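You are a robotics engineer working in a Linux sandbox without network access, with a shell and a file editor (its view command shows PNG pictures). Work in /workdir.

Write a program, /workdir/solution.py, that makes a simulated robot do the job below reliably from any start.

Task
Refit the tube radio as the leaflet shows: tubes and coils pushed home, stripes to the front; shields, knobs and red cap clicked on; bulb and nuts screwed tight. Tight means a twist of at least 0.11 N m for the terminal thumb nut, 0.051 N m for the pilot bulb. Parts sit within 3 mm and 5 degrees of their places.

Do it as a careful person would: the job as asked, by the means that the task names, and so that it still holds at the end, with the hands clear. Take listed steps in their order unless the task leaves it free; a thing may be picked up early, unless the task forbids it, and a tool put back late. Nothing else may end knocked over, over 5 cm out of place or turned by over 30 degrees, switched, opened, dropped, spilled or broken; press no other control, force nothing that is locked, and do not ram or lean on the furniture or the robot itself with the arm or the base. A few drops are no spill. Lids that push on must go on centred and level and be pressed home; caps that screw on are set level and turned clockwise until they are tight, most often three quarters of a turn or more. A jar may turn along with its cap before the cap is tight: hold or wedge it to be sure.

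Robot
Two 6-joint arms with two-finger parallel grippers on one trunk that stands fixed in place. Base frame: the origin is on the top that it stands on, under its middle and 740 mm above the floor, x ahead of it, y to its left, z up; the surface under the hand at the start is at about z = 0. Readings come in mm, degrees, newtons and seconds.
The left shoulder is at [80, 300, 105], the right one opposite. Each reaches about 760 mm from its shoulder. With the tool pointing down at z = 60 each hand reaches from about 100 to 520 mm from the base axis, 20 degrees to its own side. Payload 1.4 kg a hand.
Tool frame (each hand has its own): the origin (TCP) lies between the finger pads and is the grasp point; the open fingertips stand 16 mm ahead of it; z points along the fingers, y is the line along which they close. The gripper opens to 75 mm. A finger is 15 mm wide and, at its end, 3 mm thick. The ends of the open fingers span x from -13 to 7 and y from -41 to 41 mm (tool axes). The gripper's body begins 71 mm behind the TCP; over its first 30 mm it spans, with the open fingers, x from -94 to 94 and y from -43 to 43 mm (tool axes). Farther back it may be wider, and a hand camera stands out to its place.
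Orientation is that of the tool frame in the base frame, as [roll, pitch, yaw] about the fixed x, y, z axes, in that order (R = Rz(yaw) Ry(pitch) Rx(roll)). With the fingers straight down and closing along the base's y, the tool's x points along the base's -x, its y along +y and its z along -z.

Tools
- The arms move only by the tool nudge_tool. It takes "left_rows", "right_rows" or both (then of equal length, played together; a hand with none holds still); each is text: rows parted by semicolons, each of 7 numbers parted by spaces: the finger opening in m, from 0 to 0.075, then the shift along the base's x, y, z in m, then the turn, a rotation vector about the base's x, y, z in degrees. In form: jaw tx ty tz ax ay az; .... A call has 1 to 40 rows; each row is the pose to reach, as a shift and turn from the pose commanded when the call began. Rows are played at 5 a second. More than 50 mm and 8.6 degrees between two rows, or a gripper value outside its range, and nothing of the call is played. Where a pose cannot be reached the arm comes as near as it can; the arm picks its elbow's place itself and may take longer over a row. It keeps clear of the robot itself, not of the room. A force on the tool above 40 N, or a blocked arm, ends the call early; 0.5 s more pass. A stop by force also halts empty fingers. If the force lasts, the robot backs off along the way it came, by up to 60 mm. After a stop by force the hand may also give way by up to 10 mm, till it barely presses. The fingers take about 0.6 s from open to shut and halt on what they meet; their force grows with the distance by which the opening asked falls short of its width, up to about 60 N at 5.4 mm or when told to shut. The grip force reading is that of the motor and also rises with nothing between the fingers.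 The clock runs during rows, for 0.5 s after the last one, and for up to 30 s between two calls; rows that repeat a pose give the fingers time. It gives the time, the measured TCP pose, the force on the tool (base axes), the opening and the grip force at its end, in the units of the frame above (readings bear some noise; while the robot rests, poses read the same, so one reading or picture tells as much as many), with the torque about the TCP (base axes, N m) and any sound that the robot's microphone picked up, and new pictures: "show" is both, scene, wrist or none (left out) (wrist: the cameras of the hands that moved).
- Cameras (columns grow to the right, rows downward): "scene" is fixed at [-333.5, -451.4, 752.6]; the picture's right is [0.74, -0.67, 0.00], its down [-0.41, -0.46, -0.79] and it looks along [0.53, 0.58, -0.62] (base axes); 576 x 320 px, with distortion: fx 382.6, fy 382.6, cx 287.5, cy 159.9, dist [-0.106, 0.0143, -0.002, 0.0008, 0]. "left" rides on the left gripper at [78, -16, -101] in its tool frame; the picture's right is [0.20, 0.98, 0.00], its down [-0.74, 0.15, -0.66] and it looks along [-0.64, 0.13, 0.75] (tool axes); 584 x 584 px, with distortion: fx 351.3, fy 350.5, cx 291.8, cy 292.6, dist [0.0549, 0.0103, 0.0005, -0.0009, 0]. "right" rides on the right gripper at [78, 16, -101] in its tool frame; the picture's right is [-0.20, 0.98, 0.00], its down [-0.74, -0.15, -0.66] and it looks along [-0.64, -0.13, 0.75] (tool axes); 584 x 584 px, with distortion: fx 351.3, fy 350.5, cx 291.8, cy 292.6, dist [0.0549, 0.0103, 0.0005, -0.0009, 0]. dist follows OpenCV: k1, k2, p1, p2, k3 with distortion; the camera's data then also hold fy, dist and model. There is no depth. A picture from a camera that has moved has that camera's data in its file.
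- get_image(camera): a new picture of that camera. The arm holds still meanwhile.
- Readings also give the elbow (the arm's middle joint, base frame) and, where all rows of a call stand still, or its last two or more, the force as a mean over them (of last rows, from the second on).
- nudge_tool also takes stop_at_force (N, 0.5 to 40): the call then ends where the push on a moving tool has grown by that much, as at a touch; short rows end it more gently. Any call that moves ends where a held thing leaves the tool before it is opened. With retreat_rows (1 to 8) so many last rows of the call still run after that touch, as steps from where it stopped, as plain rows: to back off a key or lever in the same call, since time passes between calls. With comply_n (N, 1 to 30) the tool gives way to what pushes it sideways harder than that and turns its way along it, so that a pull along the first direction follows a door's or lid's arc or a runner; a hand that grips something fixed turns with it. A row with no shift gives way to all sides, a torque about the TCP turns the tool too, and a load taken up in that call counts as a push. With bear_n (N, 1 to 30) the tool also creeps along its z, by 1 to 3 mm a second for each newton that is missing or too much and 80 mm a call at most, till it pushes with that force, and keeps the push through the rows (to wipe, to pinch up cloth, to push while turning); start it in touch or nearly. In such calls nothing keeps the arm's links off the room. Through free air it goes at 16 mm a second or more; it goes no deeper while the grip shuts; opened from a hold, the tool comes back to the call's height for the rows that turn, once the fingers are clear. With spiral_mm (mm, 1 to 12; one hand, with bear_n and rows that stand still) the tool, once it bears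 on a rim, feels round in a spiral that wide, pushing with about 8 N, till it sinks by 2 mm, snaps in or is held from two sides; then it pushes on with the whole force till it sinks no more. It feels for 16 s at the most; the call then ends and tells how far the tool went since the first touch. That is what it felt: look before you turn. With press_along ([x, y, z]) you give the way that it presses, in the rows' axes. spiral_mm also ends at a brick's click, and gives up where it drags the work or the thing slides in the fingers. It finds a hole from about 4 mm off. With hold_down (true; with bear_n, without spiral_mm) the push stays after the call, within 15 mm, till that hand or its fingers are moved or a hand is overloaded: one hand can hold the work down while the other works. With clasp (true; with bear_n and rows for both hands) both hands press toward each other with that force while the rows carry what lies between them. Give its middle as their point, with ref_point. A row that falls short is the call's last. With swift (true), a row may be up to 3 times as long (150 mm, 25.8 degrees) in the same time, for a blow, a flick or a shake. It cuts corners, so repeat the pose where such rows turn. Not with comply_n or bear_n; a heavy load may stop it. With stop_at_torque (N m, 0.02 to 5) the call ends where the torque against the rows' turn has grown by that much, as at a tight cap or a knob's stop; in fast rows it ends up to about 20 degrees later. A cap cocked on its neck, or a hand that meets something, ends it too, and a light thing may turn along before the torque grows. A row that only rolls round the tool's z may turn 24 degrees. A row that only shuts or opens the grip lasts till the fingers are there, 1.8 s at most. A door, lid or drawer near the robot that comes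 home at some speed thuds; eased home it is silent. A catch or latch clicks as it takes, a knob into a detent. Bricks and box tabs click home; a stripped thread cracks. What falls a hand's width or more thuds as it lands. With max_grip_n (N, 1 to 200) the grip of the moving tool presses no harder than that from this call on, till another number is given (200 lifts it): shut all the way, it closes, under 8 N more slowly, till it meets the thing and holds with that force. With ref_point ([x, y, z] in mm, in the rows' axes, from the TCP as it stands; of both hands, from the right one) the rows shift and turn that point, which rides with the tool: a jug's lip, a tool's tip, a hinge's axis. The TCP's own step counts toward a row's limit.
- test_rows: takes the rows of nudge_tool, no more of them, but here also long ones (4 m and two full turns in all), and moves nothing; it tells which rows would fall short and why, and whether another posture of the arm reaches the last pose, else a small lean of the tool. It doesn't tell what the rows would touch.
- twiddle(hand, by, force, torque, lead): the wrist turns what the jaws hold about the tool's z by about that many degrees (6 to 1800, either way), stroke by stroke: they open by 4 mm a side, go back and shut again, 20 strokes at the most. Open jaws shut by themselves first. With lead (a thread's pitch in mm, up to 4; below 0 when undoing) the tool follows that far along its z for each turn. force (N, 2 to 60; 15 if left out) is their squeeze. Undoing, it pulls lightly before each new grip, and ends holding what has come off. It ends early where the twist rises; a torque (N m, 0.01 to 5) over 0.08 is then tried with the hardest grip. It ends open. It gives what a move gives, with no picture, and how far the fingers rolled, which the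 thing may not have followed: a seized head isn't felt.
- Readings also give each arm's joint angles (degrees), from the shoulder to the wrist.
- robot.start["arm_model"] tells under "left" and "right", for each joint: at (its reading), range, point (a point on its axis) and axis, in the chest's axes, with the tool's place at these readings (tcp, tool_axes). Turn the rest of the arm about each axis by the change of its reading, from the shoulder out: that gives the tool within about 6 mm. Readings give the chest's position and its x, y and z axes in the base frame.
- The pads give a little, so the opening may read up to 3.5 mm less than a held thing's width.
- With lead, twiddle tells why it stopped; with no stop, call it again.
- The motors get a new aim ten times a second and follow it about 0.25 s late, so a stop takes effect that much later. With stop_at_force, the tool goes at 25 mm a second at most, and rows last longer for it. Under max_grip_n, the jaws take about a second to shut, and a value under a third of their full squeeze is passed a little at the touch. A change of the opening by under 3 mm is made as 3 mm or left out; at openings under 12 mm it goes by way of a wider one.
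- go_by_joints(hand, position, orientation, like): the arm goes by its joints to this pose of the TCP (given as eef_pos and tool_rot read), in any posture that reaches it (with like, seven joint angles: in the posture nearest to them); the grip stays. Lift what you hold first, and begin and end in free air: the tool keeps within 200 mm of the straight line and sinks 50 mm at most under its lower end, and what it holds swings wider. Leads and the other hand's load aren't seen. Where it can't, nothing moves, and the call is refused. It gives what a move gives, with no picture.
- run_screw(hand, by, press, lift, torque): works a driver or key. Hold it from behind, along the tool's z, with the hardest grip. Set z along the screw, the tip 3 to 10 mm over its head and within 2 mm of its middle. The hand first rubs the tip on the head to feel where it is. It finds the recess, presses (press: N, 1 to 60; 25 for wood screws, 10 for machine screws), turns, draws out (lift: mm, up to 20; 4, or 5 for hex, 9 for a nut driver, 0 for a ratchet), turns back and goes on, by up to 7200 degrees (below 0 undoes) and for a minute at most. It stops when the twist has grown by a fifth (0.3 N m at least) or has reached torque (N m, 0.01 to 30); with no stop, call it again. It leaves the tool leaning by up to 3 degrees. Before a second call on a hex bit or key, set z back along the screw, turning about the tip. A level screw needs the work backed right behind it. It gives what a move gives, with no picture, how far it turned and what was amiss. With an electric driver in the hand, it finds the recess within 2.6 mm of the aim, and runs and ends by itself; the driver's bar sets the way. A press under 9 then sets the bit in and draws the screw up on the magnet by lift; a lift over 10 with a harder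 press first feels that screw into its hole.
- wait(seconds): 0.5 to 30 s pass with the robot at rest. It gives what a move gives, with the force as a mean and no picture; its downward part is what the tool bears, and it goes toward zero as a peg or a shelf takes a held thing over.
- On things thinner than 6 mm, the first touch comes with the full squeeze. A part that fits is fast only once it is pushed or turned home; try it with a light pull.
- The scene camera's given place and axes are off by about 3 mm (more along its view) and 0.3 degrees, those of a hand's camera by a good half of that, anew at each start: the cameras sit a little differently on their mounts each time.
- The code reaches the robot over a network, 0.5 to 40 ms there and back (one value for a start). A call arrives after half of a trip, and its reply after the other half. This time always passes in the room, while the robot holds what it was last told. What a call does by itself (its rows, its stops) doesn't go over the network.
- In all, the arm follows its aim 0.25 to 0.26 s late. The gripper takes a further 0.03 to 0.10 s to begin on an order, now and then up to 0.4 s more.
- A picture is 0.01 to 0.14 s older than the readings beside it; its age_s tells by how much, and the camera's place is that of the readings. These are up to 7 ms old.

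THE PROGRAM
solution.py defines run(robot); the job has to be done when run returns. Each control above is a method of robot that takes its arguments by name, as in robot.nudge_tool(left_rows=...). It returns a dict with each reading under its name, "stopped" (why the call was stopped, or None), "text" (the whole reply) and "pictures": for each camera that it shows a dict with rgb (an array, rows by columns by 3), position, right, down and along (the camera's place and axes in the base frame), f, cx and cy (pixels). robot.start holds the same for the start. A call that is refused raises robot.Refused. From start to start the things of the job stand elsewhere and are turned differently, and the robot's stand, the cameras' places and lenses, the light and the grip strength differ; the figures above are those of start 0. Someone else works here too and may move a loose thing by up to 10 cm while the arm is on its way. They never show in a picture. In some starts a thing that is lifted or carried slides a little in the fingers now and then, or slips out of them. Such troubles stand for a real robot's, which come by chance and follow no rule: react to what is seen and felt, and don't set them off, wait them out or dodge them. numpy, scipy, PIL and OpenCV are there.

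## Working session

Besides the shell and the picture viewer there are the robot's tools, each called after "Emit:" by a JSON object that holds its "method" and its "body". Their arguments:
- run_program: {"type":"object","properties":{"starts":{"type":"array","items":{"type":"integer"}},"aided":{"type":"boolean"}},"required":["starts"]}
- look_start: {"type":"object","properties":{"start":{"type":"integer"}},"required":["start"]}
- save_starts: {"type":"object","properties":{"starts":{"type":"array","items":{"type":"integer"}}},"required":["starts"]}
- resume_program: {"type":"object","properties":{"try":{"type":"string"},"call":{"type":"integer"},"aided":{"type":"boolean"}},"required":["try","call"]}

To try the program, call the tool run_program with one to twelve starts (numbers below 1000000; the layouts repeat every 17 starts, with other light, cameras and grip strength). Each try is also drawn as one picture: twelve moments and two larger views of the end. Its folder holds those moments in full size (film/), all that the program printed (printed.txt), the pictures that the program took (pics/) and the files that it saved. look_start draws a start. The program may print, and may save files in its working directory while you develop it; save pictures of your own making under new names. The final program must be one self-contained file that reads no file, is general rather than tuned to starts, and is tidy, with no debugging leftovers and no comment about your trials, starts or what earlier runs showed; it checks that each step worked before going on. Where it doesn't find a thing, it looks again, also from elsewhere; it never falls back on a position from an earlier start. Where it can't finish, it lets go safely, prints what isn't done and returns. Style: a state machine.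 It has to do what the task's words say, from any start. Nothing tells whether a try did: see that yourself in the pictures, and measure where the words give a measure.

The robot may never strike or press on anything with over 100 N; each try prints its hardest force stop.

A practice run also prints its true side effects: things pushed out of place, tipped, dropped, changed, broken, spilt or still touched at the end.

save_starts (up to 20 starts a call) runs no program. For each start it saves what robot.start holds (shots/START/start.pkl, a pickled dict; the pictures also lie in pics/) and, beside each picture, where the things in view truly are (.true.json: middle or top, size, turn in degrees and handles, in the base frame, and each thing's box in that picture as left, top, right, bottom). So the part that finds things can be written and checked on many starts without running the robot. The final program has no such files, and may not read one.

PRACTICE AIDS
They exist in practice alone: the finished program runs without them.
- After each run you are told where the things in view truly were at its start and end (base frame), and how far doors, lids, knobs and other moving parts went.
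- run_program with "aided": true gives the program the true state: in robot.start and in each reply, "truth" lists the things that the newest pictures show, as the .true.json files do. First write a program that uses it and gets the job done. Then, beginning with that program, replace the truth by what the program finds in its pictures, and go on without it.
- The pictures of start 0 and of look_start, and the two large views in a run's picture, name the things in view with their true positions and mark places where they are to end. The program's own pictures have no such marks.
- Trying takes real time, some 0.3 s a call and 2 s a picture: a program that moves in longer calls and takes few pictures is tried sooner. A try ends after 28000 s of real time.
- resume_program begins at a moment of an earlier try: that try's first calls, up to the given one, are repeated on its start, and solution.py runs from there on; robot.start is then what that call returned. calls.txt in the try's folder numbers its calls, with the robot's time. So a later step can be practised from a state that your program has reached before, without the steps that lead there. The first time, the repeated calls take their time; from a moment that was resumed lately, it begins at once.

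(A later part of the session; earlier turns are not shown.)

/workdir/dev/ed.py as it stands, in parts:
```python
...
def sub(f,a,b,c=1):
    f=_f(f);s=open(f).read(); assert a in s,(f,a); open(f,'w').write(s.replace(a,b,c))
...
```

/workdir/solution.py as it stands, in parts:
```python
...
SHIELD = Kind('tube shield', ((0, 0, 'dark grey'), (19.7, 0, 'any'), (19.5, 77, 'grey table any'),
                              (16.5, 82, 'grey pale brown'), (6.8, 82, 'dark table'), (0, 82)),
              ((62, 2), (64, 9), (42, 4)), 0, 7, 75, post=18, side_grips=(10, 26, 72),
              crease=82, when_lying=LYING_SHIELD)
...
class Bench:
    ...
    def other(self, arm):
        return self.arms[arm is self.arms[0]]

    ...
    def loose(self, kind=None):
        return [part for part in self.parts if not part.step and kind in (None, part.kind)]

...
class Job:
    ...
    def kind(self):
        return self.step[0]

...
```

```bash
cd /workdir; ls; ls src; wc -l src/*; cat src/65_bench*
```

```text
dev
pics
runs
shots
solution.py
src
start0
00_head.py
10_geometry.py
20_kinematics.py
25_contours.py
30_things.py
35_room.py
40_vision.py
42_plate.py
44_finding.py
60_arm.py
65_bench.py
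70_planning.py
80_handling.py
90_job.py
    19 src/00_head.py
    87 src/10_geometry.py
   152 src/20_kinematics.py
    43 src/25_contours.py
   201 src/30_things.py
   107 src/35_room.py
   157 src/40_vision.py
    71 src/42_plate.py
   245 src/44_finding.py
   257 src/60_arm.py
   232 src/65_bench.py
   225 src/70_planning.py
   303 src/80_handling.py
   223 src/90_job.py
  2322 total
# --------------------------------------------------------------------------------- the bench

class Bench:
    """What is known about the things on the table, and the moves that serve to find it out."""

    def __init__(self, robot):
        self.arms = [Arm(robot, hand) for hand in SHOULDER]
        self.chassis, self.stand = None, pose()
        self.fixtures, self.holders, self.clutter, self.walls, self.unexplored = [], [], [], [], []
        self.parts, self.phantoms, self.views = [], [], []
        self.strays = set()  # kinds that may have fallen on the chassis

    def other(self, arm):
        return self.arms[arm is self.arms[0]]

    def blocks(self, arm=None, *without):
        """All that stands about; for an arm that moves, also the other arm and the unknown."""
        blocks = stand_blocks(self.stand) + self.fixtures + self.holders + self.clutter + self.walls
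        if arm:
            blocks += self.other(arm).blocks() + self.unexplored
        return blocks + [part.block() for part in self.parts if part not in without]

    def loose(self, kind=None):
        return [part for part in self.parts if not part.step and kind in (None, part.kind)]

    def missing(self):
        return Counter(kind for kind, _ in STEPS) - Counter(part.kind for part in self.parts)

    # Moving and looking.

    def in_the_open(self, arm, joints):
        return np.all(arm.room(joints, self.blocks(arm), arm.width) > (18, 14, 45), -1)

    def park(self, arm):
        if np.abs(arm.joints - arm.parked).max() > 5:
            arm.travel(arm.parked, self.blocks(arm))

    def go(self, arm, joints, *without):
        """Move one arm through the air, with the other out of its way."""
        self.park(self.other(arm))
        arm.travel(np.asarray(joints, float), self.blocks(arm, *without))

    def look_at(self, target, direction=UP, distances=(170, 210, 260, 330), part=None):
        """One more picture of a place, from near this direction and unlike the last one."""
        options = []
        for arm in self.arms:
            joints, eyes = arm.outlooks(target, distances)
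            joints, eyes = only((joints, eyes), self.in_the_open(arm, joints))
            rays = unit(eyes - target)
            solid = [block for block in self.blocks(arm, part) if block not in self.unexplored]
            costs = (angle_between(rays, unit(direction)) + length(eyes - target) / 5
                     + np.abs(joints - arm.joints).max(1) / 8)
            for point in target + ring(12, 0, np.arange(0, 360, 90)):
                costs += 25 * ~in_sight(point, eyes, solid)
            for view in self.views[-1:] if part else ():
                costs += 2 * np.maximum(35 - angle_between(rays, unit(view.eye - target)), 0)
            options += [(costs[i], arm, joints[i]) for i in np.argsort(costs)[:20:8]]
        for _, arm, joints in sorted(options, key=lambda option: option[0]):
            try:
                self.go(arm, joints)
            except Trouble as trouble:
                print(f'Looking from elsewhere, as {trouble}.')
                continue
            self.views.append(arm.look())
            return self.views[-1]
        return None

    # The survey.

    def find_radio(self):
        for arm in self.arms:
            if arm.tool[2, 3] < 180:
                with suppress(NoWay):
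                    arm.travel(np.minimum(arm.joints - (0, 14, 4, 0, 0, 0), JOINT_HIGH), self.blocks(arm))
            self.park(arm)
        for posture in ((-22, 9, -7), (-30, 6, -7), (-26, 14, -20)):
            for arm in self.arms:
                for swing in (25, -17, -60):
                    self.go(arm, (arm.side * swing, *posture, 0, 0))
                    self.views.append(arm.look())
                arm.gains = white_balance([view.rgb for view in self.views[-3:]])
                for view in self.views[-3:]:
                    view.classify(arm.gains)
            self.chassis = find_chassis(self.views)
            if self.chassis is not None:
                leaflet = self.chassis @ pose((130, 0, -PLATE_HEIGHT), rot(1, 25))
                self.fixtures = [*chassis_blocks(self.chassis), Block(leaflet, (0, -340, 0), (100, 340, 300))]
                self.unexplored = unknown_blocks(self.chassis)
                self.measure_table(-130)
                return
        raise Trouble('the radio is not to be seen')

    def measure_table(self, margin):
        """Keep the arms over the table, and park them as far outward as it allows."""
        for view in self.views:
            view.place()
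        self.walls = table_walls(self.views, margin)
        for arm in self.arms:
            postures = np.array([arm.raised([arm.side * swing, 0, 0, 0, 0, 0]) for swing in range(0, 61, 5)])
            arm.parked = postures[max(0, np.sum(arm.room(postures, self.walls, 75)[:, 0] > 18) - 1)]

    def calibrate(self, arm, wanted=12):
        """Look at the plate from the postures that tell most about the arm."""
        outlooks = [arm.outlooks(placed(self.chassis, (10, y, 0)), (200, 270)) for y in (-70, 0, 70)]
        joints, eyes = joined(outlooks)
        joints = np.random.default_rng(0).permutation(joints[eyes[:, 2] > 190])[:2000]
        joints = joints[self.in_the_open(arm, joints)][:300]
        for _ in range(2 * wanted):
            if len(arm.model.sightings) >= wanted or not len(joints):
                break
            gain = np.linalg.slogdet(arm.model.doubt(joints))[1]
            if not arm.model.sightings:
                gain = -(arm.model.tool(joints) @ arm.model.mount())[:, 2, 2] * 5
            best = joints[np.argmax(gain - np.abs(joints - arm.joints).max(1) / 150)]
            joints = joints[length(joints - best) > 25]
            with suppress(NoWay):
                self.go(arm, best)
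                self.views.append(arm.look())
                learn_from_plate(self.views[-1], self.chassis, self.fixtures[1:])
        if len(arm.model.sightings) < 4:
            raise Trouble(f'the {arm.hand} camera cannot make out the plate')

    def explore(self):
        """Look over all the table within reach, and find what stands and lies on it."""
        self.unexplored = unknown_blocks(self.chassis)
        self.parts = [part for part in self.parts if part.step]
        for arm in self.arms[::-1]:
            for radius, swings in ((470, (-45, -17, 12, 40, 68)), (230, (90, 45, 0, -45, -85))):
                for target in SHOULDER[arm.hand] * (1, 1, 0) + ring(radius, 55, np.multiply(swings, arm.side)):
                    if gaps_at(target, self.walls) > -100:
                        self.look_at(target, UP, (240, 290))
        self.measure_table(25)
        shift = np.mean([arm.model.values[:3] for arm in self.arms], 0) * (0.6, 1, 0)
        self.stand = find_mast(self.views, pose(shift), self.fixtures)
        self.holders = find_holders(self.views, self.walls)
        for holder in self.holders:
            for side in (-1, 1):
                self.look_at(holder.frame[:3, 3] + 25 * UP, np.array([-1, 0.6 * side, 1]))
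        filled = [Block(holder.frame, -holder.half, holder.half + 100 * UP) for holder in self.holders]
        self.clutter += find_clutter(self.views, self.walls, self.blocks() + filled)
        self.take_stock()
        self.unexplored = []

    # The parts.

    def take_stock(self, place=(0, 0), radius=np.inf, hunches=()):
        """Bring the list of parts in line with what the pictures show round a place."""
        blocks, known = self.blocks(None, *self.loose()), list(hunches)
        for part in self.loose():
            views = best_views(self.views, part.middle, part.kind.radius, self.blocks(None, part))
            near = length(part.middle[:2] - place[:2]) < radius
            if not (near and views) or likeness(part.kind, part.frame[None], views)[0] > 0.1:
                known.append(part)
        self.parts = [part for part in self.parts if part.step]
        grid = table_grid(self.walls, 4, place, radius)
        tall, others = ([kind for kind in self.missing() if bool(kind.pins) is pins] for pins in (True, False))
        spots = covered_spots(self.views, grid, self.holders, 7)
        known += sightings(tall, self.views, spots, blocks)
        blocks += {tuple(part.middle // 15): part.block() for part in known
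                   if part.kind.pins and part.sureness > 0.5}.values()
        known += sightings(others, self.views, spots, blocks)
        for height in (30, SHIELD.height) * (SHIELD in others):
            known += sightings([SHIELD], self.views, covered_spots(self.views, grid, self.holders, height), blocks)
        plate = np.where(self.fixtures[0].distance(grid + UP)[..., None] < 0, grid + PLATE_HEIGHT * UP, np.nan)
        known += [part for part in sightings(self.strays & set(self.missing()), self.views, plate, blocks)
                  if part.sureness > 0.33]
        for surplus, least in ((False, 0.27), (True, 0.38)):
            for part in sorted(known, key=lambda part: -part.sureness):
                rivals = self.parts + [other for other in self.phantoms if part.sureness < other.sureness + 0.1]
                if part.sureness > least and (surplus or self.missing()[part.kind]):
                    if not any(part.overlaps(other) for other in rivals):
                        self.parts.append(part)

    def seek(self, kinds, places, looks):
        """Look wherever the table has not been seen bare, near these places first."""
        for holder in self.holders:
            if any(self.missing()[kind] and kind.pins for kind in set(kinds) - self.strays):
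                self.look_at(holder.frame[:3, 3] + 25 * UP, np.array([-0.5, 0, 1]), (260, 330))
                self.take_stock(holder.frame[:3, 3], 130)
        grid, tried = table_grid(self.walls, 6), []
        reach = np.min([length((grid - shoulder)[..., :2]) for shoulder in SHOULDER.values()], 0)
        away = np.min([length((grid - place)[..., :2]) for place in places], 0)
        while len(tried) < looks and any(self.missing()[kind] for kind in kinds):
            bare = colour_share(self.views, grid + 5 * UP, bits('table')) > 0.4
            depth = ndimage.distance_transform_edt(np.pad(
                ~bare & (reach < 680) & (gaps_at(grid + 9 * UP, self.blocks() + tried) > 3), 1))[1:-1, 1:-1] * 6
            if not depth.any():
                break
            wide = depth >= min(depth.max(), 10)
            spot = grid[wide][np.argmax((3 * np.minimum(depth, 60) - away)[wide])]
            tried.append(column(pose(spot), 45, 0, 20))
            if self.look_at(spot + 10 * UP, UP, (240, 290, 360)):
                self.take_stock(spot, 170)
        return not any(self.missing()[kind] for kind in kinds)

    def inspect(self, part, trusted):
        """What close pictures show in place of a loose part; None if it is not of its kind."""
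        kind, self.views = part.kind, []
        side = -part.frame[:3, 2 if part.lying else 0]
        target = part.middle if part.lying or not kind.stripe else placed(part.frame, 18 * UP)
        for direction in (side + 0.7 * UP, side + 3 * UP, 0.9 * UP - side)[:2 + (kind is SHIELD and part.lying)]:
            self.look_at(target, direction, part=part)
        self.parts.remove(part)
        before, hunches = list(self.parts), list(refined(part, self.views, self.blocks()))
        self.take_stock(part.middle, 20 + kind.radius, hunches)
        if trusted and not any(part.overlaps(other) for other in self.parts):
            self.parts.append(max(hunches, key=lambda hunch: hunch.sureness, default=part))
        found = [new for new in self.loose(kind) if new not in before]
        return min(found, key=lambda new: length(new.middle - part.middle), default=None)

    def seek_stripe(self, part):
        """Look round a part till its stripe shows, as far as the arms can."""
        for looks_left in (2, 1, 0):
            part.frame, part.stripe_seen = find_stripe(part.kind, part.frame, self.views, self.blocks(None, part))
            if part.stripe_seen or not looks_left:
                return
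            self.look_at(placed(part.frame, 10 * UP), 0.6 * UP - part.frame[:3, 0], part=part)

    def as_seen(self, view, frame):
        """Where a frame on the chassis is to the arm that took this picture."""
        plate = match_plate(view, self.chassis, self.blocks())
        return view.camera @ inverse(plate.frame) @ frame if plate.share > 0.5 else frame

    def gauge(self, part, home, view):
        """How far a part stands out of its place; None if the picture does not show it there."""
        home = self.as_seen(view, home)
        blocks = [block for block in self.blocks() if length((block.frame - home)[:2, 3]) > 8]
        matches = [match_part(part.kind, shifted(home, height * UP), [view], on_table(0.4, 0, 2, 0.5), (5, 3, 2), blocks)
                   for height in np.arange(0, part.kind.gap, 3)]
        best = max(matches, key=lambda match: match.share)
        shows = best.share > 0.3 and likeness(part.kind, best.frame[None], [view])[0] > 0.12
        return best.frame[2, 3] - home[2, 3] if shows else None
```

```bash
cd /workdir; cat src/90_job*
```

```text
# ------------------------------------------------------------------------- the state machine

State = Enum('State', 'SURVEY CHOOSE SEARCH INSPECT PLAN PICK SET_DOWN INSERT FASTEN CHECK '
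                      'RECOVER FINISH DONE')


class Job:
    """Each state is a method that gives the next state; a Trouble leads to RECOVER."""
    MOST_TROUBLES, MOST_MOVES = 10, 24  # for one step

    def __init__(self, robot):
        self.robot, self.bench = robot, Bench(robot)
        self.done, self.troubles, self.moves = [], Counter(), Counter()
        self.shunned, self.lost_at = [], []
        self.step = self.part = self.grip = None

    @property
    def kind(self):
        return self.step[0]

    @property
    def home(self):
        return self.bench.chassis @ pose((*self.step[1], self.kind.seat))

    def run(self):
        state = State.SURVEY
        while state is not State.DONE:
            try:
                state = getattr(self, state.name.lower())()
            except (Trouble, self.robot.Refused) as trouble:
                print(f'{state.name}: {trouble}.')
                self.troubles[self.step] += 1
                state = State.RECOVER if self.troubles[self.step] <= self.MOST_TROUBLES else State.FINISH

    def survey(self):
        bench = self.bench
        if bench.chassis is None:
            bench.find_radio()
        for arm in bench.arms:
            bench.calibrate(arm)
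        bench.measure_table(25)
        bench.fixtures[-1] = find_leaflet(bench.views, bench.chassis) or bench.fixtures[-1]
        bench.explore()
        bench.seek(list(bench.missing()), [bench.chassis[:3, 3]], 16)
        return State.CHOOSE

    def choose(self):
        """The next step of the leaflet; where the order is free, awkward parts come last."""
        def candidates(step):
            wanted = sum(other[0] is step[0] for other in STEPS if other not in self.done)
            return [part for part in self.bench.parts if part.step is step] or self.bench.loose(step[0])[:wanted]

        groups = [[step for step in group if step not in self.done] for group in LEAFLET]
        if not any(groups):
            return State.FINISH
        self.step = min(next(filter(None, groups)),
                        key=lambda step: (self.troubles[step] // 2, any(part.lying for part in candidates(step))))
        parts = candidates(self.step)
        if not parts:
            return State.SEARCH
        self.part = parts[self.troubles[self.step] // 2 % len(parts)]
        return State.PLAN if self.part.step else State.INSPECT

    def lose(self, place):
        """Strike the part off the list and look round its last place."""
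        print(f'The {self.kind.name} is not where it was.')
        self.bench.parts = [part for part in self.bench.parts if part is not self.part]
        self.lost_at.append(place * (1, 1, 0))
        self.bench.views = []
        for side in (-1, 1):
            self.bench.look_at(self.lost_at[-1] + 20 * UP, np.array([0, 0.3 * side, 1]), (280, 330))
        self.bench.take_stock(place, 170)
        return State.SEARCH

    def search(self):
        bench, places = self.bench, self.lost_at or [self.bench.chassis[:3, 3]]
        if not bench.seek([self.kind], places, 12):
            bench.views, bench.phantoms = [], []
            bench.explore()
            if not bench.seek([self.kind], places, 20):
                self.troubles[self.step] += 4
                raise Trouble(f'the {self.kind.name} is not to be found')
        return State.CHOOSE

    def inspect(self):
        """A part that close looks deny twice is passed over; if no other turns up, it is tried."""
        self.moves[self.step] += 1
        if self.moves[self.step] > self.MOST_MOVES:
            return State.FINISH
        losses = sum(length((place - self.part.middle)[:2]) < 15 for place in self.lost_at)
        part = self.bench.inspect(self.part, trusted=losses == 2)
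        if part is None:
            self.bench.phantoms += [self.part] * bool(losses)
            return self.lose(self.part.middle)
        expected, self.part = self.part, part
        if length(part.middle - expected.middle) > 15 or abs(part.frame[:3, 2] @ expected.frame[:3, 2]) < 0.85:
            return State.INSPECT
        if self.kind.stripe:
            self.bench.seek_stripe(part)
        return State.PLAN

    def plan(self):
        self.moves[self.step] += 1
        if self.moves[self.step] > self.MOST_MOVES:
            return State.FINISH
        regrip = REGRIP + max(0, self.moves[self.step] - 6)
        move = Planner(self.bench, self.part, self.home, self.shunned, regrip).next_move()
        if move is None:
            raise Trouble(f'no hand gets at the {self.kind.name}')
        self.grip = Grip(self.bench, self.part, move)
        return State.PICK

    def pick(self):
        grip, part = self.grip, self.part
        if not grip.approach():
            return State.PLAN
        grip.take()
        if not part.step:
            grip.lift()
            return State.INSERT if grip.move.to_socket else State.SET_DOWN
        grip.target = shifted(grip.target, (self.home - grip.target)[2, 3] * UP)
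        if part.fastenings and not part.fast and grip.height > 0.6 * self.kind.gap:
            grip.insert(self.home)
        return State.FASTEN

    def set_down(self):
        self.grip.carry(self.grip.move.goal)
        self.grip.set_down()
        self.grip.release()
        self.grip = None
        return State.INSPECT

    def insert(self):
        grip, move = self.grip, self.grip.move
        grip.carry(move.goal, self.kind.rise)
        grip.insert(move.goal)
        self.part.step = self.step
        if self.kind.pins or grip.clicked or fastening_costs(grip.arm, self.kind, move.goal, move.hold) <= REGRIP:
            return State.FASTEN
        grip.ease()
        grip.release()
        return State.CHECK

    def fasten(self):
        if self.kind.twist:
            self.grip.ease()
        self.part.fast |= self.grip.screw() if self.kind.twist else self.grip.press()
        self.part.fastenings += 1
        self.grip.release()
        return State.CHECK

    def check(self):
        """A part is done when it is fast and the pictures do not show it standing out, or when,
        after the hardest push, they show it all the way down."""
        bench, part, heights = self.bench, self.part, []
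        bench.views, self.grip = [self.grip.arm.look()], None
        for side in (0, -1, 1):
            view = bench.look_at(part.middle, np.array([-1, side, 1.2]), part=part) if side else bench.views[0]
            heights += [height for height in [view and bench.gauge(part, self.home, view)] if height is not None]
            if heights and (part.fast and min(heights) < 2.5 or not part.fastenings):
                break
        pushes = 0 if self.kind.twist else min(part.fastenings, 3)
        pressed_home = pushes and heights and np.median(heights) < 0.4 + 0.6 * pushes
        if pressed_home or part.fast and (len(heights) < 2 or min(heights) < 2.5):
            part.frame = self.home
            self.done.append(self.step)
            self.shunned, self.lost_at, bench.phantoms = [], [], []
            return State.CHOOSE
        if not heights:
            bench.strays.add(self.kind)
            return self.lose(part.middle)
        part.frame = shifted(self.home, np.median(heights) * UP)
        return State.PLAN

    def let_go(self):
        """Put a carried part back, open the hand and take it clear."""
        grip = self.grip
        if grip.holding and len(grip.arm.load) and not self.part.step:
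            grip.rise(self.kind.rise * grip.move.to_socket)
            grip.carry(grip.origin)
            grip.set_down()
        grip.release()

    def recover(self):
        grip = self.grip
        if grip is None:
            return State.CHOOSE if self.step else State.SURVEY
        grip.setbacks += 1
        dropped, place = len(grip.arm.load) and (grip.setbacks > 2 or not grip.holding), grip.frame[:3, 3]
        if dropped:
            self.bench.strays.add(self.kind)
        else:
            self.shunned.append(grip.over(0))
        if grip.clicked and grip.move.to_socket and not (dropped or self.kind.twist):
            self.part.step, self.part.fast = self.step, True
        if grip.setbacks > 2:
            grip.abandon()
        self.let_go()
        if self.part.step:
            return State.CHECK
        self.grip = None
        if grip.missed and self.part.sureness < 0.42 and self.troubles[self.step] > 1:
            self.bench.phantoms.append(self.part)
            return self.lose(self.part.middle)
        return self.lose(place) if dropped else State.CHOOSE

    def finish(self):
        failures = Trouble, self.robot.Refused
        if self.grip:
            with suppress(*failures):
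                self.let_go()
            with suppress(*failures):
                self.grip.abandon()
        for arm in self.bench.arms:
            with suppress(*failures):
                self.bench.park(arm)
        left = [step[0].name for step in STEPS if step not in self.done]
        print('Not done: ' + ', '.join(left) + '.' if left else 'The radio is refitted.')
        return State.DONE


def run(robot):
    Job(robot).run()
```

```bash
cd /workdir; cat src/00_head.py src/30_things.py; cat dev/build.py dev/ed.py dev/q3.py
```

```text
"""Refit the tube radio in the order of its leaflet.

Lengths are in mm, angles in degrees, forces in N; a pose is a 4 x 4 matrix. Each arm is first
calibrated on the print of the chassis. A state machine (class Job) then takes the parts one by
one: find, plan, pick, carry, fit and check, setting a part down for a new grip where needed.
"""
import itertools
import re
from collections import Counter
from contextlib import suppress
from dataclasses import dataclass
from enum import Enum
from functools import lru_cache

import cv2
import numpy as np
from scipy import ndimage
from scipy.sparse.csgraph import dijkstra
from scipy.spatial.transform import Rotation
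# ------------------------------------------------------------------------------------- parts
# A part's frame has z along its axis, the origin in the foot of its body and the stripe at -x.
# On a mirroring face, marked 'any', edges count whatever colour they show.
# The chassis' frame has its origin in the middle of the top plate and its front at -x.

@dataclass(eq=False)
class Kind:
    name: str
    outline: tuple       # (radius, height, colours up to the next corner), from the foot up
    grips: tuple = ()    # (height on the part, how far that point is ahead of the TCP)
    seat: float = 0.0    # height of its foot over the plate when it is home
    entry: float = 0.0   # ... when it first meets its socket
    clear: float = 0.0   # ... when it passes over all that it encloses
    stripe: tuple = ()   # (colour, top); it is 4 mm wide and begins at the foot
    pins: float = 0.0    # their length
    glass: tuple = ()    # (radius, height) of a clear envelope
    post: float = 0.0    # radius of what stands on the plate to take it
    twist: float = 0.0   # N m that count as tight
    crease: float = -1.0  # height of a blunt corner that shows as an edge
    side_grips: tuple = ()  # more heights at which it can be taken from the side
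    when_lying: 'Kind' = None  # its looks then, if they differ

    def __post_init__(self):
        self.corners = np.array([corner[:2] for corner in self.outline], float)
        self.colours = np.array([bits(corner[2]) for corner in self.outline[:-1]])
        self.sides = np.diff(self.corners, axis=0)
        self.normals = unit(self.sides)[:, ::-1] * (1, -1)
        self.hull = np.array([*self.corners, *self.glass, (10 * (self.pins > 0), -self.pins)])
        self.radius, self.height = self.hull.max(0)
        self.middle, self.length = UP * (self.height - self.pins) / 2, self.height + self.pins
        self.opening, self.rise = 2 * self.radius + 12, max(0, self.clear - 35)
        self.gap = self.entry - self.seat
        lying = min((self.resting(tilt) for tilt in np.arange(75, 105, 0.5)),
                    key=lambda frame: placed(frame, self.middle)[2] + 3 * abs(frame[2, 2]))
        self.rests = self.resting(0), lying, self.resting(180)
        at, side = (np.repeat(column, 9, 0) for column in self.spread(self.radius / 5 + self.height / 25))
        angle = np.arange(len(side)) * 41.7
        colours = self.colours[side] & ~bits('any')
        weights = at[:, 0] / np.sqrt((colours[:, None] == colours) @ at[:, 0])
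        self.skin = only((ring(*at.T, angle), ring(*self.normals[side].T, angle), colours, weights), colours > 0)

    def looks(self, frame):
        return self.when_lying if self.when_lying and abs(frame[2, 2]) < 0.5 else self

    def resting(self, tilt):
        """Its frame when it rests at this tilt with its middle over the origin."""
        frame = pose(axes=rot(1, tilt)) @ pose(-self.middle)
        return shifted(frame, -self.extent(frame)[0] * UP)

    def extent(self, frame):
        """The heights of its lowest and highest point."""
        heights = frame[2, 3] + self.hull[:, 1] * frame[2, 2]
        radii = self.hull[:, 0] * length(frame[2, :2])
        return np.min(heights - radii), np.max(heights + radii)

    def spheres(self):
        size = min(self.radius, self.height / 2)
        heights = np.linspace(size - self.pins, self.height - size, int(self.height / size) + 1)
        return np.array([(0, 0, height, self.radius + 1) for height in heights])

    def spread(self, spacing):
        """Points spread evenly along the outline, with the side that each lies on."""
        ends = np.r_[0, np.cumsum(length(self.sides))]
        at = np.interp(np.arange(spacing / 2, ends[-1], spacing), ends, np.arange(len(ends)))
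        side = at.astype(int)
        return self.corners[side] + self.sides[side] * (at % 1)[:, None], side

    def showing(self, points, eye):
        """Which points the part does not hide: their rays meet none of its cones."""
        points, rays = points[:, None], unit(eye - points)[:, None]
        across, up = self.normals[:, 0] ** 2, self.normals[:, 1]
        level = np.sum(self.normals * self.corners[:-1], 1) - up * points[..., 2]
        a = across * length(rays[..., :2]) ** 2 - (up * rays[..., 2]) ** 2 + 1e-12
        b = across * np.sum((points * rays)[..., :2], -1) + level * up * rays[..., 2]
        c = across * length(points[..., :2]) ** 2 - level ** 2
        steps = (np.multiply.outer((-1, 1), np.sqrt(np.maximum(b * b - a * c, 0))) - b) / a
        hits = points + steps[..., None] * rays
        hits = np.stack([length(hits[..., :2]), hits[..., 2]], -1) - self.corners[:-1]
        along = np.sum(hits * self.sides, -1) / length(self.sides) ** 2
        met = (np.abs(np.sum(hits * self.normals, -1)) < 0.01) & (np.abs(along - 0.5) < 0.5)
        return ~(met & (steps > 0.5)).any((0, 2))

    def contour(self, eye, spacing=1.5):
        """Its silhouette and the plain edges within it, as seen from the eye."""
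        at, side = self.spread(spacing)
        normal = self.normals[side]
        cosine = np.sum(normal * (at - (0, eye[2])), 1) / (normal[:, 0] * length(eye[:2]) + 1e-9)
        at, side, normal, cosine = only((at, side, normal, cosine), np.abs(cosine) < 0.9)
        contours = [(ring(*at.T, angle), ring(*self.sides[side].T, angle), ring(*normal.T, angle),
                     self.colours[side], np.full(len(side), bits('any')))
                    for angle in heading(eye) + np.outer((-1, 1), np.degrees(np.arccos(cosine)))]
        counts = (2 * np.pi * self.corners[1:-1, 0] / spacing).astype(int)
        above = np.repeat(np.arange(len(counts)), counts) + 1
        angle = np.concatenate([np.linspace(0, 360, count, endpoint=False) for count in counts])
        points, tangents = ring(*self.corners[above].T, angle), ring(1, 0, angle + 90)
        lower, upper = (ring(*self.normals[side].T, angle) for side in (above - 1, above))
        slants = [np.sum(normal * unit(eye - points), 1) for normal in (lower, upper)]
        first, second = self.colours[above - 1], self.colours[above]
        anything = np.full(len(above), bits('any'))
        contours.append(only((points, tangents, lower + upper, np.where(slants[0] > 0, first, second), anything),
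                             slants[0] * slants[1] < 0))
        plain = (first & second == 0) | (np.sum(lower * upper, 1) < 0.4) | (self.corners[above, 1] == self.crease)
        contours.append(only((points, tangents, ring(*self.sides[above].T, angle), first,
                              np.where(second, second, anything)), plain & (np.minimum(*slants) > 0.2)))
        contour = joined(contours)
        return only(contour, (contour[3] > 0) & self.showing(contour[0], eye))


def coil(colour, stripe):
    wound = colour + ' copper'
    outline = ((0, 0, colour), (15.6, 0, colour), (16, 15, wound), (16.4, 17, wound),
               (16.4, 45, colour), (16, 52, ''), (18, 52, colour), (18, 56, colour),
               (13, 56, colour), (13, 52, colour), (0, 52))
    with_pins = ((0, -14, ''), (8.5, -14, 'grey dark pale brown wood'), (8.5, 0, colour), *outline[1:])
    return Kind(colour + ' coil', outline, ((48, 0), (50, 8)), 0, 14, 14, (stripe, 13), 14,
                side_grips=(8, 28), when_lying=Kind('lying coil', with_pins))


def knob(name, colour, skirt, inlay):
    outline = ((0, 0, ''), (3.3, 0, colour), (skirt, 0, colour), (skirt, 2.5, colour),
               (skirt - 1, 3.5, colour), (skirt - 1.7, 18, colour), (skirt - 2.5, 19.4, colour + ' wood grey'),
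               (inlay, 19.4, 'brass'), (inlay - 0.5, 20, 'brass'), (0, 20.1))
    return Kind(name, outline, ((12, 9), (14, 11)), 3, 16, 16, post=5)


def tube(name, colour, stripe, base, mica, silver, glass, grip):
    """mica: the discs' radius and heights; silver: the corners of the mirrored top."""
    disc, low, high = mica
    outline = ((0, 0, colour), (base, 0, colour), (base, 23, ''), (4, 24, ''), (4, low, ''),
               (disc, low, ''), (disc / 2, low + 0.5, ''), (disc / 2, high - 0.5, ''),
               (disc, high, 'grey'), (0, high, ''), (0, silver[0][1], ''),
               *((*corner, 'grey') for corner in silver))
    return Kind(name, outline, ((grip, 0),), 0, 14, 14, (stripe, 21), 14, glass, side_grips=(14, grip - 14))


LIGHT = 'pale grey'
NUT = Kind('thumb nut', ((2.8, 0, 'brass'), (7, 0, 'brass'), (7, 4, 'brass'), (11, 4, 'brass'),
                         (10.8, 14, 'brass'), (2.8, 14, ''), (2.8, 0)),
           ((9, 10), (10, 12)), 6, 19, 19, post=7, twist=0.11)
BULB = Kind('pilot bulb', ((0, 0, 'brass'), (2.5, 0, 'brass'), (4.2, 2, 'brass'), (4.2, 10, 'brass'),
                           (5.8, 10, 'brass'), (6, 12, 'pale'), (7.5, 15, 'pale'),
                           (7.5, 24, 'pale'), (5.5, 28.5, 'pale'), (0, 30)),
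            ((20, 9), (21, 14)), 2, 12, 12, post=10.5, twist=0.051)
CAP = Kind('red cap', ((0, 12, ''), (11, 12, ''), (11, 0, ''), (13.5, 0, 'grey any'), (13.3, 12, 'red'),
                       (12.7, 29, 'red'), (10.5, 36, 'red'), (0, 39)),
           ((22, 6), (23, 11)), 0, 12, 33, crease=36, side_grips=(8,))
# The upright faces of a shield mirror what it rests on.
LYING_SHIELD = Kind('lying shield', ((0, 0, 'dark grey'), (19.7, 0, 'grey'), (19.5, 77, 'grey table'),
                                     (16.5, 82, 'table wood'), (6.8, 82, 'dark grey'), (0, 82)), crease=82)
SHIELD = Kind('tube shield', ((0, 0, 'dark grey'), (19.7, 0, 'any'), (19.5, 77, 'grey table any'),
                              (16.5, 82, 'grey pale brown'), (6.8, 82, 'dark table'), (0, 82)),
              ((62, 2), (64, 9), (42, 4)), 0, 7, 75, post=18, side_grips=(10, 26, 72),
              crease=82, when_lying=LYING_SHIELD)
SMALL_KNOB = knob('small knob', 'brown', 13.3, 6.3)
LARGE_KNOB = knob('large knob', 'dark', 19.3, 9.7)
RED_COIL, YELLOW_COIL, BLUE_COIL = coil('red', LIGHT), coil('yellow', 'dark'), coil('blue', LIGHT)
SLIM_TUBE = tube('slim tube', 'dark', LIGHT, 14, (10, 30, 57), ((11.5, 67), (7, 72.5), (0, 74)),
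                 ((13.5, 60),), 52)
POWER_TUBE = tube('power tube', 'brown', LIGHT, 16, (13.5, 36, 75), ((13, 89), (8, 96), (0, 97)),
                  ((20, 58), (18, 68), (12.5, 88)), 60)
RECTIFIER = tube('rectifier tube', LIGHT, 'red', 16, (15.5, 37, 78), ((12.5, 94.5), (6, 99.5), (0, 100)),
                 ((22, 62), (23, 74), (20, 87)), 74)
MAST_FOOT = Kind('foot of the mast', ((0, 0, ''), (50, 0, 'grey dark'), (50, 50, 'grey dark'), (0, 50)))

PLATE_HEIGHT, HOLDER_HEIGHT = 50.0, 20.0
# The leaflet's steps in their order, with each part's place on the plate.
LEAFLET = (((NUT, (-70, 152)), (NUT, (-70, 102))),
           ((BULB, (-70, -148)),),
           ((CAP, (-70, -148)),),
           ((LARGE_KNOB, (-70, -24)), (SMALL_KNOB, (-70, 42)), (SMALL_KNOB, (-70, -88))),
           ((BLUE_COIL, (-4, -140)), (YELLOW_COIL, (-4, 0)), (RED_COIL, (-4, 140))),
           ((SLIM_TUBE, (-4, -70)), (SLIM_TUBE, (-4, 70))),
           ((SHIELD, (-4, 70)), (SHIELD, (-4, -70))),
           ((RECTIFIER, (64, -25)),),
           ((POWER_TUBE, (64, 55)), (POWER_TUBE, (64, 130))))
STEPS = sum(LEAFLET, ())


@dataclass(eq=False)
class Part:
    kind: Kind
    frame: np.ndarray
    sureness: float
    stripe_seen: bool = False
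    step: tuple = None   # the step in whose place it sits, loosely or fitted
    fastenings: int = 0  # how often it was pressed or screwed there
    fast: bool = False   # whether it clicked or got tight

    @property
    def lying(self):
        return abs(self.frame[2, 2]) < 0.7

    @property
    def middle(self):
        return placed(self.frame, self.kind.middle)

    def block(self):
        return column(self.frame, self.kind.radius, -self.kind.pins, self.kind.height)

    def overlaps(self, other):
        return clearance(moved_spheres(self.frame, self.kind.spheres() * (1, 1, 1, 0.5)), [other.block()]) < 0
import glob,sys
src='\n\n'.join(open(f).read() for f in sorted(glob.glob('/workdir/src/*.py')))
open('/workdir/dev/sol.py','w').write(src)
if len(sys.argv)>1:
    extra=[] if sys.argv[1]=='final' else sys.argv[1:]
    open('/workdir/solution.py','w').write(src+''.join('\n\n'+open('/workdir/dev/'+e+'.py').read() for e in extra))
import glob
def _f(f): return glob.glob(f'/workdir/src/{f}*')[0] if str(f).isdigit() else '/workdir/'+f
def sub(f,a,b,c=1):
    f=_f(f);s=open(f).read(); assert a in s,(f,a); open(f,'w').write(s.replace(a,b,c))
def between(f,a,z,b):
    f=_f(f);s=open(f).read(); i=s.index(a); j=s.index(z,i) if z else len(s); open(f,'w').write(s[:i]+b+s[j:])
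from off import *
from hv import held
from collections import defaultdict
S=defaultdict(list);P=[]
for run in runs('026','028','033','036'):
    H=held(run);L=open(f'/workdir/runs/{run}/log.txt').read()
    for n,s,t in re.findall(r"insp (\d+) \S+ \(([\d.]+), '[^']*', '(?:T\[([^\]]*)\])?",L):
        k=H[int(n)][1]+' '+'LU'[int(abs(H[int(n)][2][2,2])>.7)];e=length(np.array(t.split(),float)) if t else -1
        (P.append((run[-3:],n,k,s,round(e))) if e>12 or e<0 and float(s)<.5 else S[k].append(float(s)))
for k,v in sorted(S.items()): print(k,len(v),sorted(v)[:7],np.median(v))
print(P)
```

```bash
cd /workdir; cat src/80_handling.py
```

```text
# ---------------------------------------------------------------------------------- handling

class Grip:
    """One part in one hand, from the approach to the release."""

    def __init__(self, bench, part, move):
        self.bench, self.part, self.kind = bench, part, part.kind
        self.move, self.arm = move, move.arm
        self.origin = self.target = part.frame
        self.anchor = self.hold = move.hold  # anchor: as it was taken, or last slipped or touched
        self.depth_doubt = 3.0               # how far it may be off along the camera's sight
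        self.missed = False                  # whether the hand did not find it
        self.setbacks = 0
        self.by_ends = abs(move.hold[2, 1]) > 0.9
        self.span = self.kind.length if self.by_ends else 2 * self.kind.radius
        self.arm.heard = ''

    @property
    def frame(self):
        """Where the held part is."""
        return self.arm.tool @ inverse(self.hold)

    @property
    def height(self):
        return self.frame[2, 3] - self.target[2, 3]

    @property
    def holding(self):
        return self.arm.jaw == 0 and self.arm.width > 0.8 * self.kind.radius

    @property
    def clicked(self):
        return 'snap' in self.arm.heard or 'click' in self.arm.heard

    def over(self, height):
        """The tool's pose with the part this high over its target."""
        return shifted(self.target, height * UP) @ self.hold

    def hover(self, rise=0.0):
        return hovering(self.over(0), self.kind.extent(self.target)[1] + rise)

    # Picking up.

    def refit(self, spread, reaches, stripe):
        """Correct the place of the part at rest by a picture from this hand; gives its sureness."""
        part, view = self.part, self.arm.look()
        blocks = self.bench.blocks(None, part)
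        match = match_part(self.kind, part.frame, [view], spread, reaches, blocks)
        part.frame = match.frame
        if stripe and self.kind.stripe and not part.step:
            self.bench.views.append(view)
            frame, shows = find_stripe(self.kind, part.frame, self.bench.views, blocks)
            if shows or not part.stripe_seen:
                part.frame, part.stripe_seen = frame, shows
        self.origin = self.target = part.frame
        return max(sureness(self.kind, part.frame, [view], blocks), 0.38 * match.share)

    def approach(self):
        """Hover over the part; False if it lies otherwise than planned."""
        arm, planned = self.arm, self.target
        arm.jaw = self.move.opening
        self.bench.go(arm, arm.model.joints(self.hover()))
        sure = self.refit(on_table(2.5, 2 * self.part.lying, 0.6), (12, 8, 4, 2), not self.by_ends)
        if sure < (0.1 if self.part.step else 0.17):
            self.missed = True
            raise Trouble(f'the {self.kind.name} does not show under the hand')
        change = twist_between(planned, self.target)
        return length(change[:3]) < 6 and length(change[3:]) < 10

    def take(self):
        arm = self.arm
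        arm.trim = np.maximum(self.hover()[2, 3] - arm.tool[2, 3], 0) * UP
        arm.settle(self.hover(-10), tries=1)
        if length(arm.settle(self.over(0))) > 3:
            raise Trouble(f'the fingers do not get round the {self.kind.name}')
        self.refit(on_table(1.5, 2 * self.part.lying, 0.5), (6, 3, 2), self.move.to_socket)
        self.close()

    def close(self):
        """Shut the fingers, which draws the part to their middle and squares it."""
        arm = self.arm
        pinch = pose(self.hold[2, 3] * UP)
        held = inverse(arm.tool) @ self.target @ pinch
        arm.set_jaw(0, max_grip_n=200)
        if not 0.6 * self.span < arm.width < self.span + 3:
            arm.set_jaw(self.move.opening)
            self.missed = True
            raise Trouble(f'the fingers missed the {self.kind.name}')
        square = np.cross(held[:3, 2], unit(held[:3, 2] * ((0, 1, 0) if self.by_ends else (1, 0, 1))))
        square = unit(square) * np.degrees(np.arcsin(length(square)))
        self.anchor = self.hold = pinch @ inverse(twisted(held, np.r_[0, -held[1, 3], 0, square]))
        if self.part.lying:
            self.origin = self.target = self.frame
        arm.heard = ''

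    def lift(self):
        self.arm.load = moved_spheres(inverse(self.hold), self.kind.spheres())
        self.arm.glide(self.over(15), 30)
        self.arm.glide(self.hover())
        self.measure(self.arm.look())

    def sight_axes(self, point):
        """The tool's axes, turned about its y till z runs from the camera to a point of the part."""
        x, _, z = placed(inverse(self.hold), point) - self.arm.model.mount()[:3, 3]
        return self.arm.tool[:3, :3] @ rot(1, np.degrees(np.arctan2(x, z)))

    def play_in_fingers(self, slide, swing):
        """The spread of a part that may slide and swing between the pads."""
        axes = self.sight_axes(self.kind.middle)
        shifts, turns = axes * (slide, 0.5, min(slide, self.depth_doubt)), axes * (0.6, swing, 0.6)
        lever = placed(self.frame, self.kind.middle) - self.arm.tool[:3, 3]
        return np.block([[shifts, np.radians(np.cross(turns.T, lever).T)], [np.zeros((3, 3)), turns]])

    def measure(self, view):
        """Find how the part sits in the fingers."""
        kind, tool = self.kind, self.arm.tool
        if not self.holding:
            raise Trouble(f'the {kind.name} has slipped out of the fingers')
        blocks = self.bench.blocks(None, self.part)
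        frame = tool @ inverse(self.anchor)
        match = match_part(kind, frame, [view], self.play_in_fingers(0.7, 1.5), (6, 4, 2), blocks)
        wide = self.play_in_fingers(4, 8)
        slipped = max((match_part(kind, frame, [view], wide, (10, 6, 3, 2), blocks, wide[:, ::2] @ slip)
                       for slip in itertools.product((-1.2, 0, 1.2), repeat=3)), key=lambda other: other.found)
        if slipped.found > 1.25 * match.found + 3 and slipped.share > match.share + 0.185:
            match, self.anchor = slipped, inverse(slipped.frame) @ tool
        frame = match.frame
        if kind.stripe and self.move.to_socket:
            turned_frame, shows = find_stripe(kind, frame, [view], blocks)
            if shows:
                self.anchor = inverse(turned_frame) @ frame @ self.anchor
                self.origin[:] = self.origin @ inverse(frame) @ turned_frame
                frame, self.part.stripe_seen = turned_frame, True
        self.hold, self.part.frame = inverse(frame) @ tool, frame
        self.arm.load = moved_spheres(inverse(self.hold), kind.spheres())
        return match

    # Carrying and setting down.

    def carry(self, target, rise=0.0):
        arm, kind = self.arm, self.kind
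        cost = access_costs(arm, (target @ self.hold)[None], kind.extent(target)[1] + rise, self.span + 12,
                            self.bench.blocks(arm, self.part), 3)
        if target is not self.origin and not np.isfinite(cost[0]):
            raise Trouble(f'the {kind.name} sits awkwardly in the fingers')
        self.target = target
        self.bench.go(arm, arm.model.joints(self.hover(rise)), self.part)

    def line_up(self, height, within=0.45):
        return self.arm.settle(self.over(height), placed(inverse(self.hold), -self.kind.pins * UP), within)

    def set_down(self):
        self.measure(self.arm.look())
        over_holder = gaps_at(self.target[:3, 3], self.bench.holders) < 3
        self.line_up(5 + self.kind.pins * over_holder, 0.8)
        self.arm.glide(self.over(-3), 15)

    def rise(self, rise=0.0):
        """Go straight up if the hand is down at its target."""
        tool, hover = self.arm.tool, self.hover(rise)
        if length((tool - hover)[:2, 3]) < 50 and tool[2, 3] < hover[2, 3] - 3:
            self.arm.glide(self.arm.lifted((hover - tool)[2, 3]))
            self.arm.hang_free()

    def release(self):
        arm = self.arm
        if self.holding:
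            with suppress(Trouble):
                arm.glide(arm.tool)
            self.part.frame = self.target
        arm.set_jaw(self.move.opening if self.target is self.origin else self.span + 12)
        arm.load = arm.load[:0]
        self.rise()

    def abandon(self):
        """Lower what is still in the hand till it rests on something, and let go."""
        if self.holding:
            lowest = self.kind.extent(self.frame)[0]
            self.arm.send(line(self.arm.aim, shifted(self.arm.aim, -lowest * UP), 40), stop_at_force=12)
            self.target = self.frame
            self.release()

    # Fitting.

    def sight(self, home):
        """Measure the part and the plate in one picture."""
        view = self.arm.look()
        self.measure(view)
        self.target = self.bench.as_seen(view, home)

    def feel(self, reach, force):
        """Stir the part's foot on its socket in a widening spiral."""
        offsets = ring(np.linspace(0, reach, 9 * reach + 10), 0, 40 * np.arange(9 * reach + 10))
        drags = 0.12 * offsets + 0.25 * force * offsets / np.maximum(length(offsets), 1.5)[:, None]
        tool, foot = self.over(self.height - 3), placed(self.frame, -self.kind.pins * UP)
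        self.arm.play([self.arm.aim_for(shifted(tool, offset), drag - force * UP, foot)
                       for offset, drag in zip(offsets, drags)])

    def push(self, force):
        self.arm.glide(self.over(self.height), 20, -force * UP, self.frame[:3, 3])

    def ease(self):
        """Take the load off, so that the arm reads true."""
        for force in (3, 1):
            self.push(force)

    def started(self, give=0.0):
        """Whether the part has sunk into its socket by more than the arm's give."""
        gap, aside = self.kind.gap, length((self.frame - self.target)[:2, 3])
        return self.clicked or self.height < gap - max(2.8, 0.28 * gap) - give and aside < 3.5 + give

    def touched(self, missed):
        """Correct the hold by the height at which the part stands on its socket. If it has missed
        the hole, it was most likely misjudged along the camera's sight."""
        ray = self.sight_axes((0, 0, 0))[:, 2]
        way = UP + 8 * missed * ray * ray[2]
        if length((self.frame - self.target)[:2, 3]) < 6:
            shift = way * np.clip(self.kind.gap - self.height, -5, 5) / (way[2] + 0.2)
            self.anchor = self.hold = inverse(shifted(self.frame, shift)) @ self.arm.tool
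            self.depth_doubt = 0.4

    def insert(self, home):
        """Get the part started in its socket; a touch beside the hole shows how high the rim is."""
        kind, arm, gap = self.kind, self.arm, self.kind.gap
        self.sight(home)
        if kind.stripe and not self.part.stripe_seen:
            raise Trouble(f'the stripe of the {kind.name} does not show')
        if self.height > kind.clear - kind.seat > gap:
            self.line_up(kind.clear - kind.seat + 5, 1)
        arm.heard, give = '', 0.05 + 1.2 * flex(arm.hand, self.over(gap), home[:3, 3])
        attempts = [(4, 0, 0), (0, 0, 0), (0, 2, 1), (0, 3, 3), (0, 2, 5), (4, 0, 0), (0, 4, 2), (0, 3, 6), (0, 6, 4)]
        for aside, reach, weight in attempts[kind is not BULB:]:
            arm.glide(self.over(gap + 12))
            self.sight(shifted(home, (aside, 0, 0)))
            if length(self.line_up(gap + 3, 0.45 + aside / 5)) > 10:
                break
            arm.glide(self.over(gap - 4), 20)
            if reach:
                self.feel(reach, weight)
            for force in (5,) if aside else (5, 8, 11, 14):
                self.push(force)
                if self.started(0.5 + give * force):
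                    return
            self.ease()
            if self.started(aside / 4):
                return
            if self.height > gap + 8:
                break
            self.touched(not aside)
        raise Trouble(f'the {kind.name} does not go into its place')

    def press(self):
        """Push harder and harder till the part clicks; whether it did."""
        for force in range(8, 37, 4):
            self.push(force)
            if self.clicked:
                break
        self.ease()
        return self.clicked

    def furthest_turn(self, way):
        """How far the hand can turn about the part from where it is."""
        arm, turns = self.arm, way * np.arange(8, 241, 8)
        joints = arm.model.joints(self.target @ pose(axes=rot(2, turns)) @ self.hold)
        joints = joints[np.logical_and.accumulate(joint_room(joints) > 3)]
        if not len(joints):
            return 0
        free = arm.room(joints, self.bench.blocks(arm, self.part), self.kind.opening)[:, 0] > 3
        free &= ~arm.falls_short(forward(arm.hand, joints), self.kind.opening)
        return way * 8 * np.logical_and.accumulate(free).sum()

    def screw(self):
        """Turn the part clockwise, stroke by stroke; whether it got tight."""
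        kind, arm, level, stops = self.kind, self.arm, self.height, 0
        height, depth = kind.grips[0]
        self.hold = pose((height + depth) * UP, rot(2, heading(-self.hold[:3, 0])) @ FINGERS_DOWN)
        least, most = self.furthest_turn(-1), self.furthest_turn(1)

        def turn():
            middle = (least + most) / 2
            return middle + wrapped(heading((self.frame @ inverse(self.target))[:3, 0]) - middle)

        def tools(turns):
            return shifted(self.target, level * UP) @ pose(axes=rot(2, turns)) @ self.hold

        def stroke_to(end, step, force):
            turns = np.linspace(turn(), end, int(abs(end - turn()) / step) + 2)[1:]
            return [arm.aim_for(tool, -force * UP) for tool in tools(turns)]

        for _ in range(6 + 4000 // max(most - least, 60)):
            arm.set_jaw(kind.opening)
            arm.play(stroke_to(most, 18, 0), swift=True)
            arm.settle(tools(most), within=0.9, tries=3)
            seen = match_part(kind, shifted(self.target, level * UP), [arm.look()], on_table(0.3, 0, 2), (8, 4, 2))
            level = np.clip(seen.frame[2, 3] - self.target[2, 3], -0.5, kind.gap)
            arm.set_jaw(0, max_grip_n=round(4000 * kind.twist / kind.radius))
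            if not self.holding:
                raise Trouble(f'the {kind.name} is no longer between the fingers')
            reason = arm.send(stroke_to(least, 4 if stops else 7, 3), stop_at_torque=1.5 * kind.twist)
            stops = stops + 1 if 'torque' in reason and most - turn() < 35 else 0
            if stops == 2:
                return True
        return False
```

```bash
cd /workdir/dev; python - <<'E'
from ed import *
sub(65,"""        found = [new for new in self.loose(kind) if new not in before]
""","""        if not (trusted or kind.pins or kind is SHIELD):
            self.parts = [other for other in self.parts if other in before or other.sureness > 0.35]
        found = [new for new in self.loose(kind) if new not in before]
""")
E
python build.py final; cp -r ../src src_037; cd ..; python -c "import solution"; python -m pyflakes solution.py 2>&1 | head; grep -nE "open\(|pickle|imwrite|truth|start[0-9 ]|trial|debug" solution.py; wc solution.py; awk 'length>120' solution.py | wc -l
```

```text
python3.13: No module named pyflakes
298:    return (start + np.outer((np.arange(count) + 1) / (count + 1), along), np.tile(along, (count, 1)),
1085:        start = twisted(part.frame @ pose(kind.middle), np.r_[0, 0, 0, turn * axis]) @ pose(-kind.middle)
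1390:    def in_the_open(self, arm, joints):
1407:            joints, eyes = only((joints, eyes), self.in_the_open(arm, joints))
1466:        joints = joints[self.in_the_open(arm, joints)][:300]
1812:            costs += access_costs(arm, start @ ends, top, opening, blocks, 3)
1816:            tool = start @ move.hold
  2350  13931 116895 solution.py
3
```

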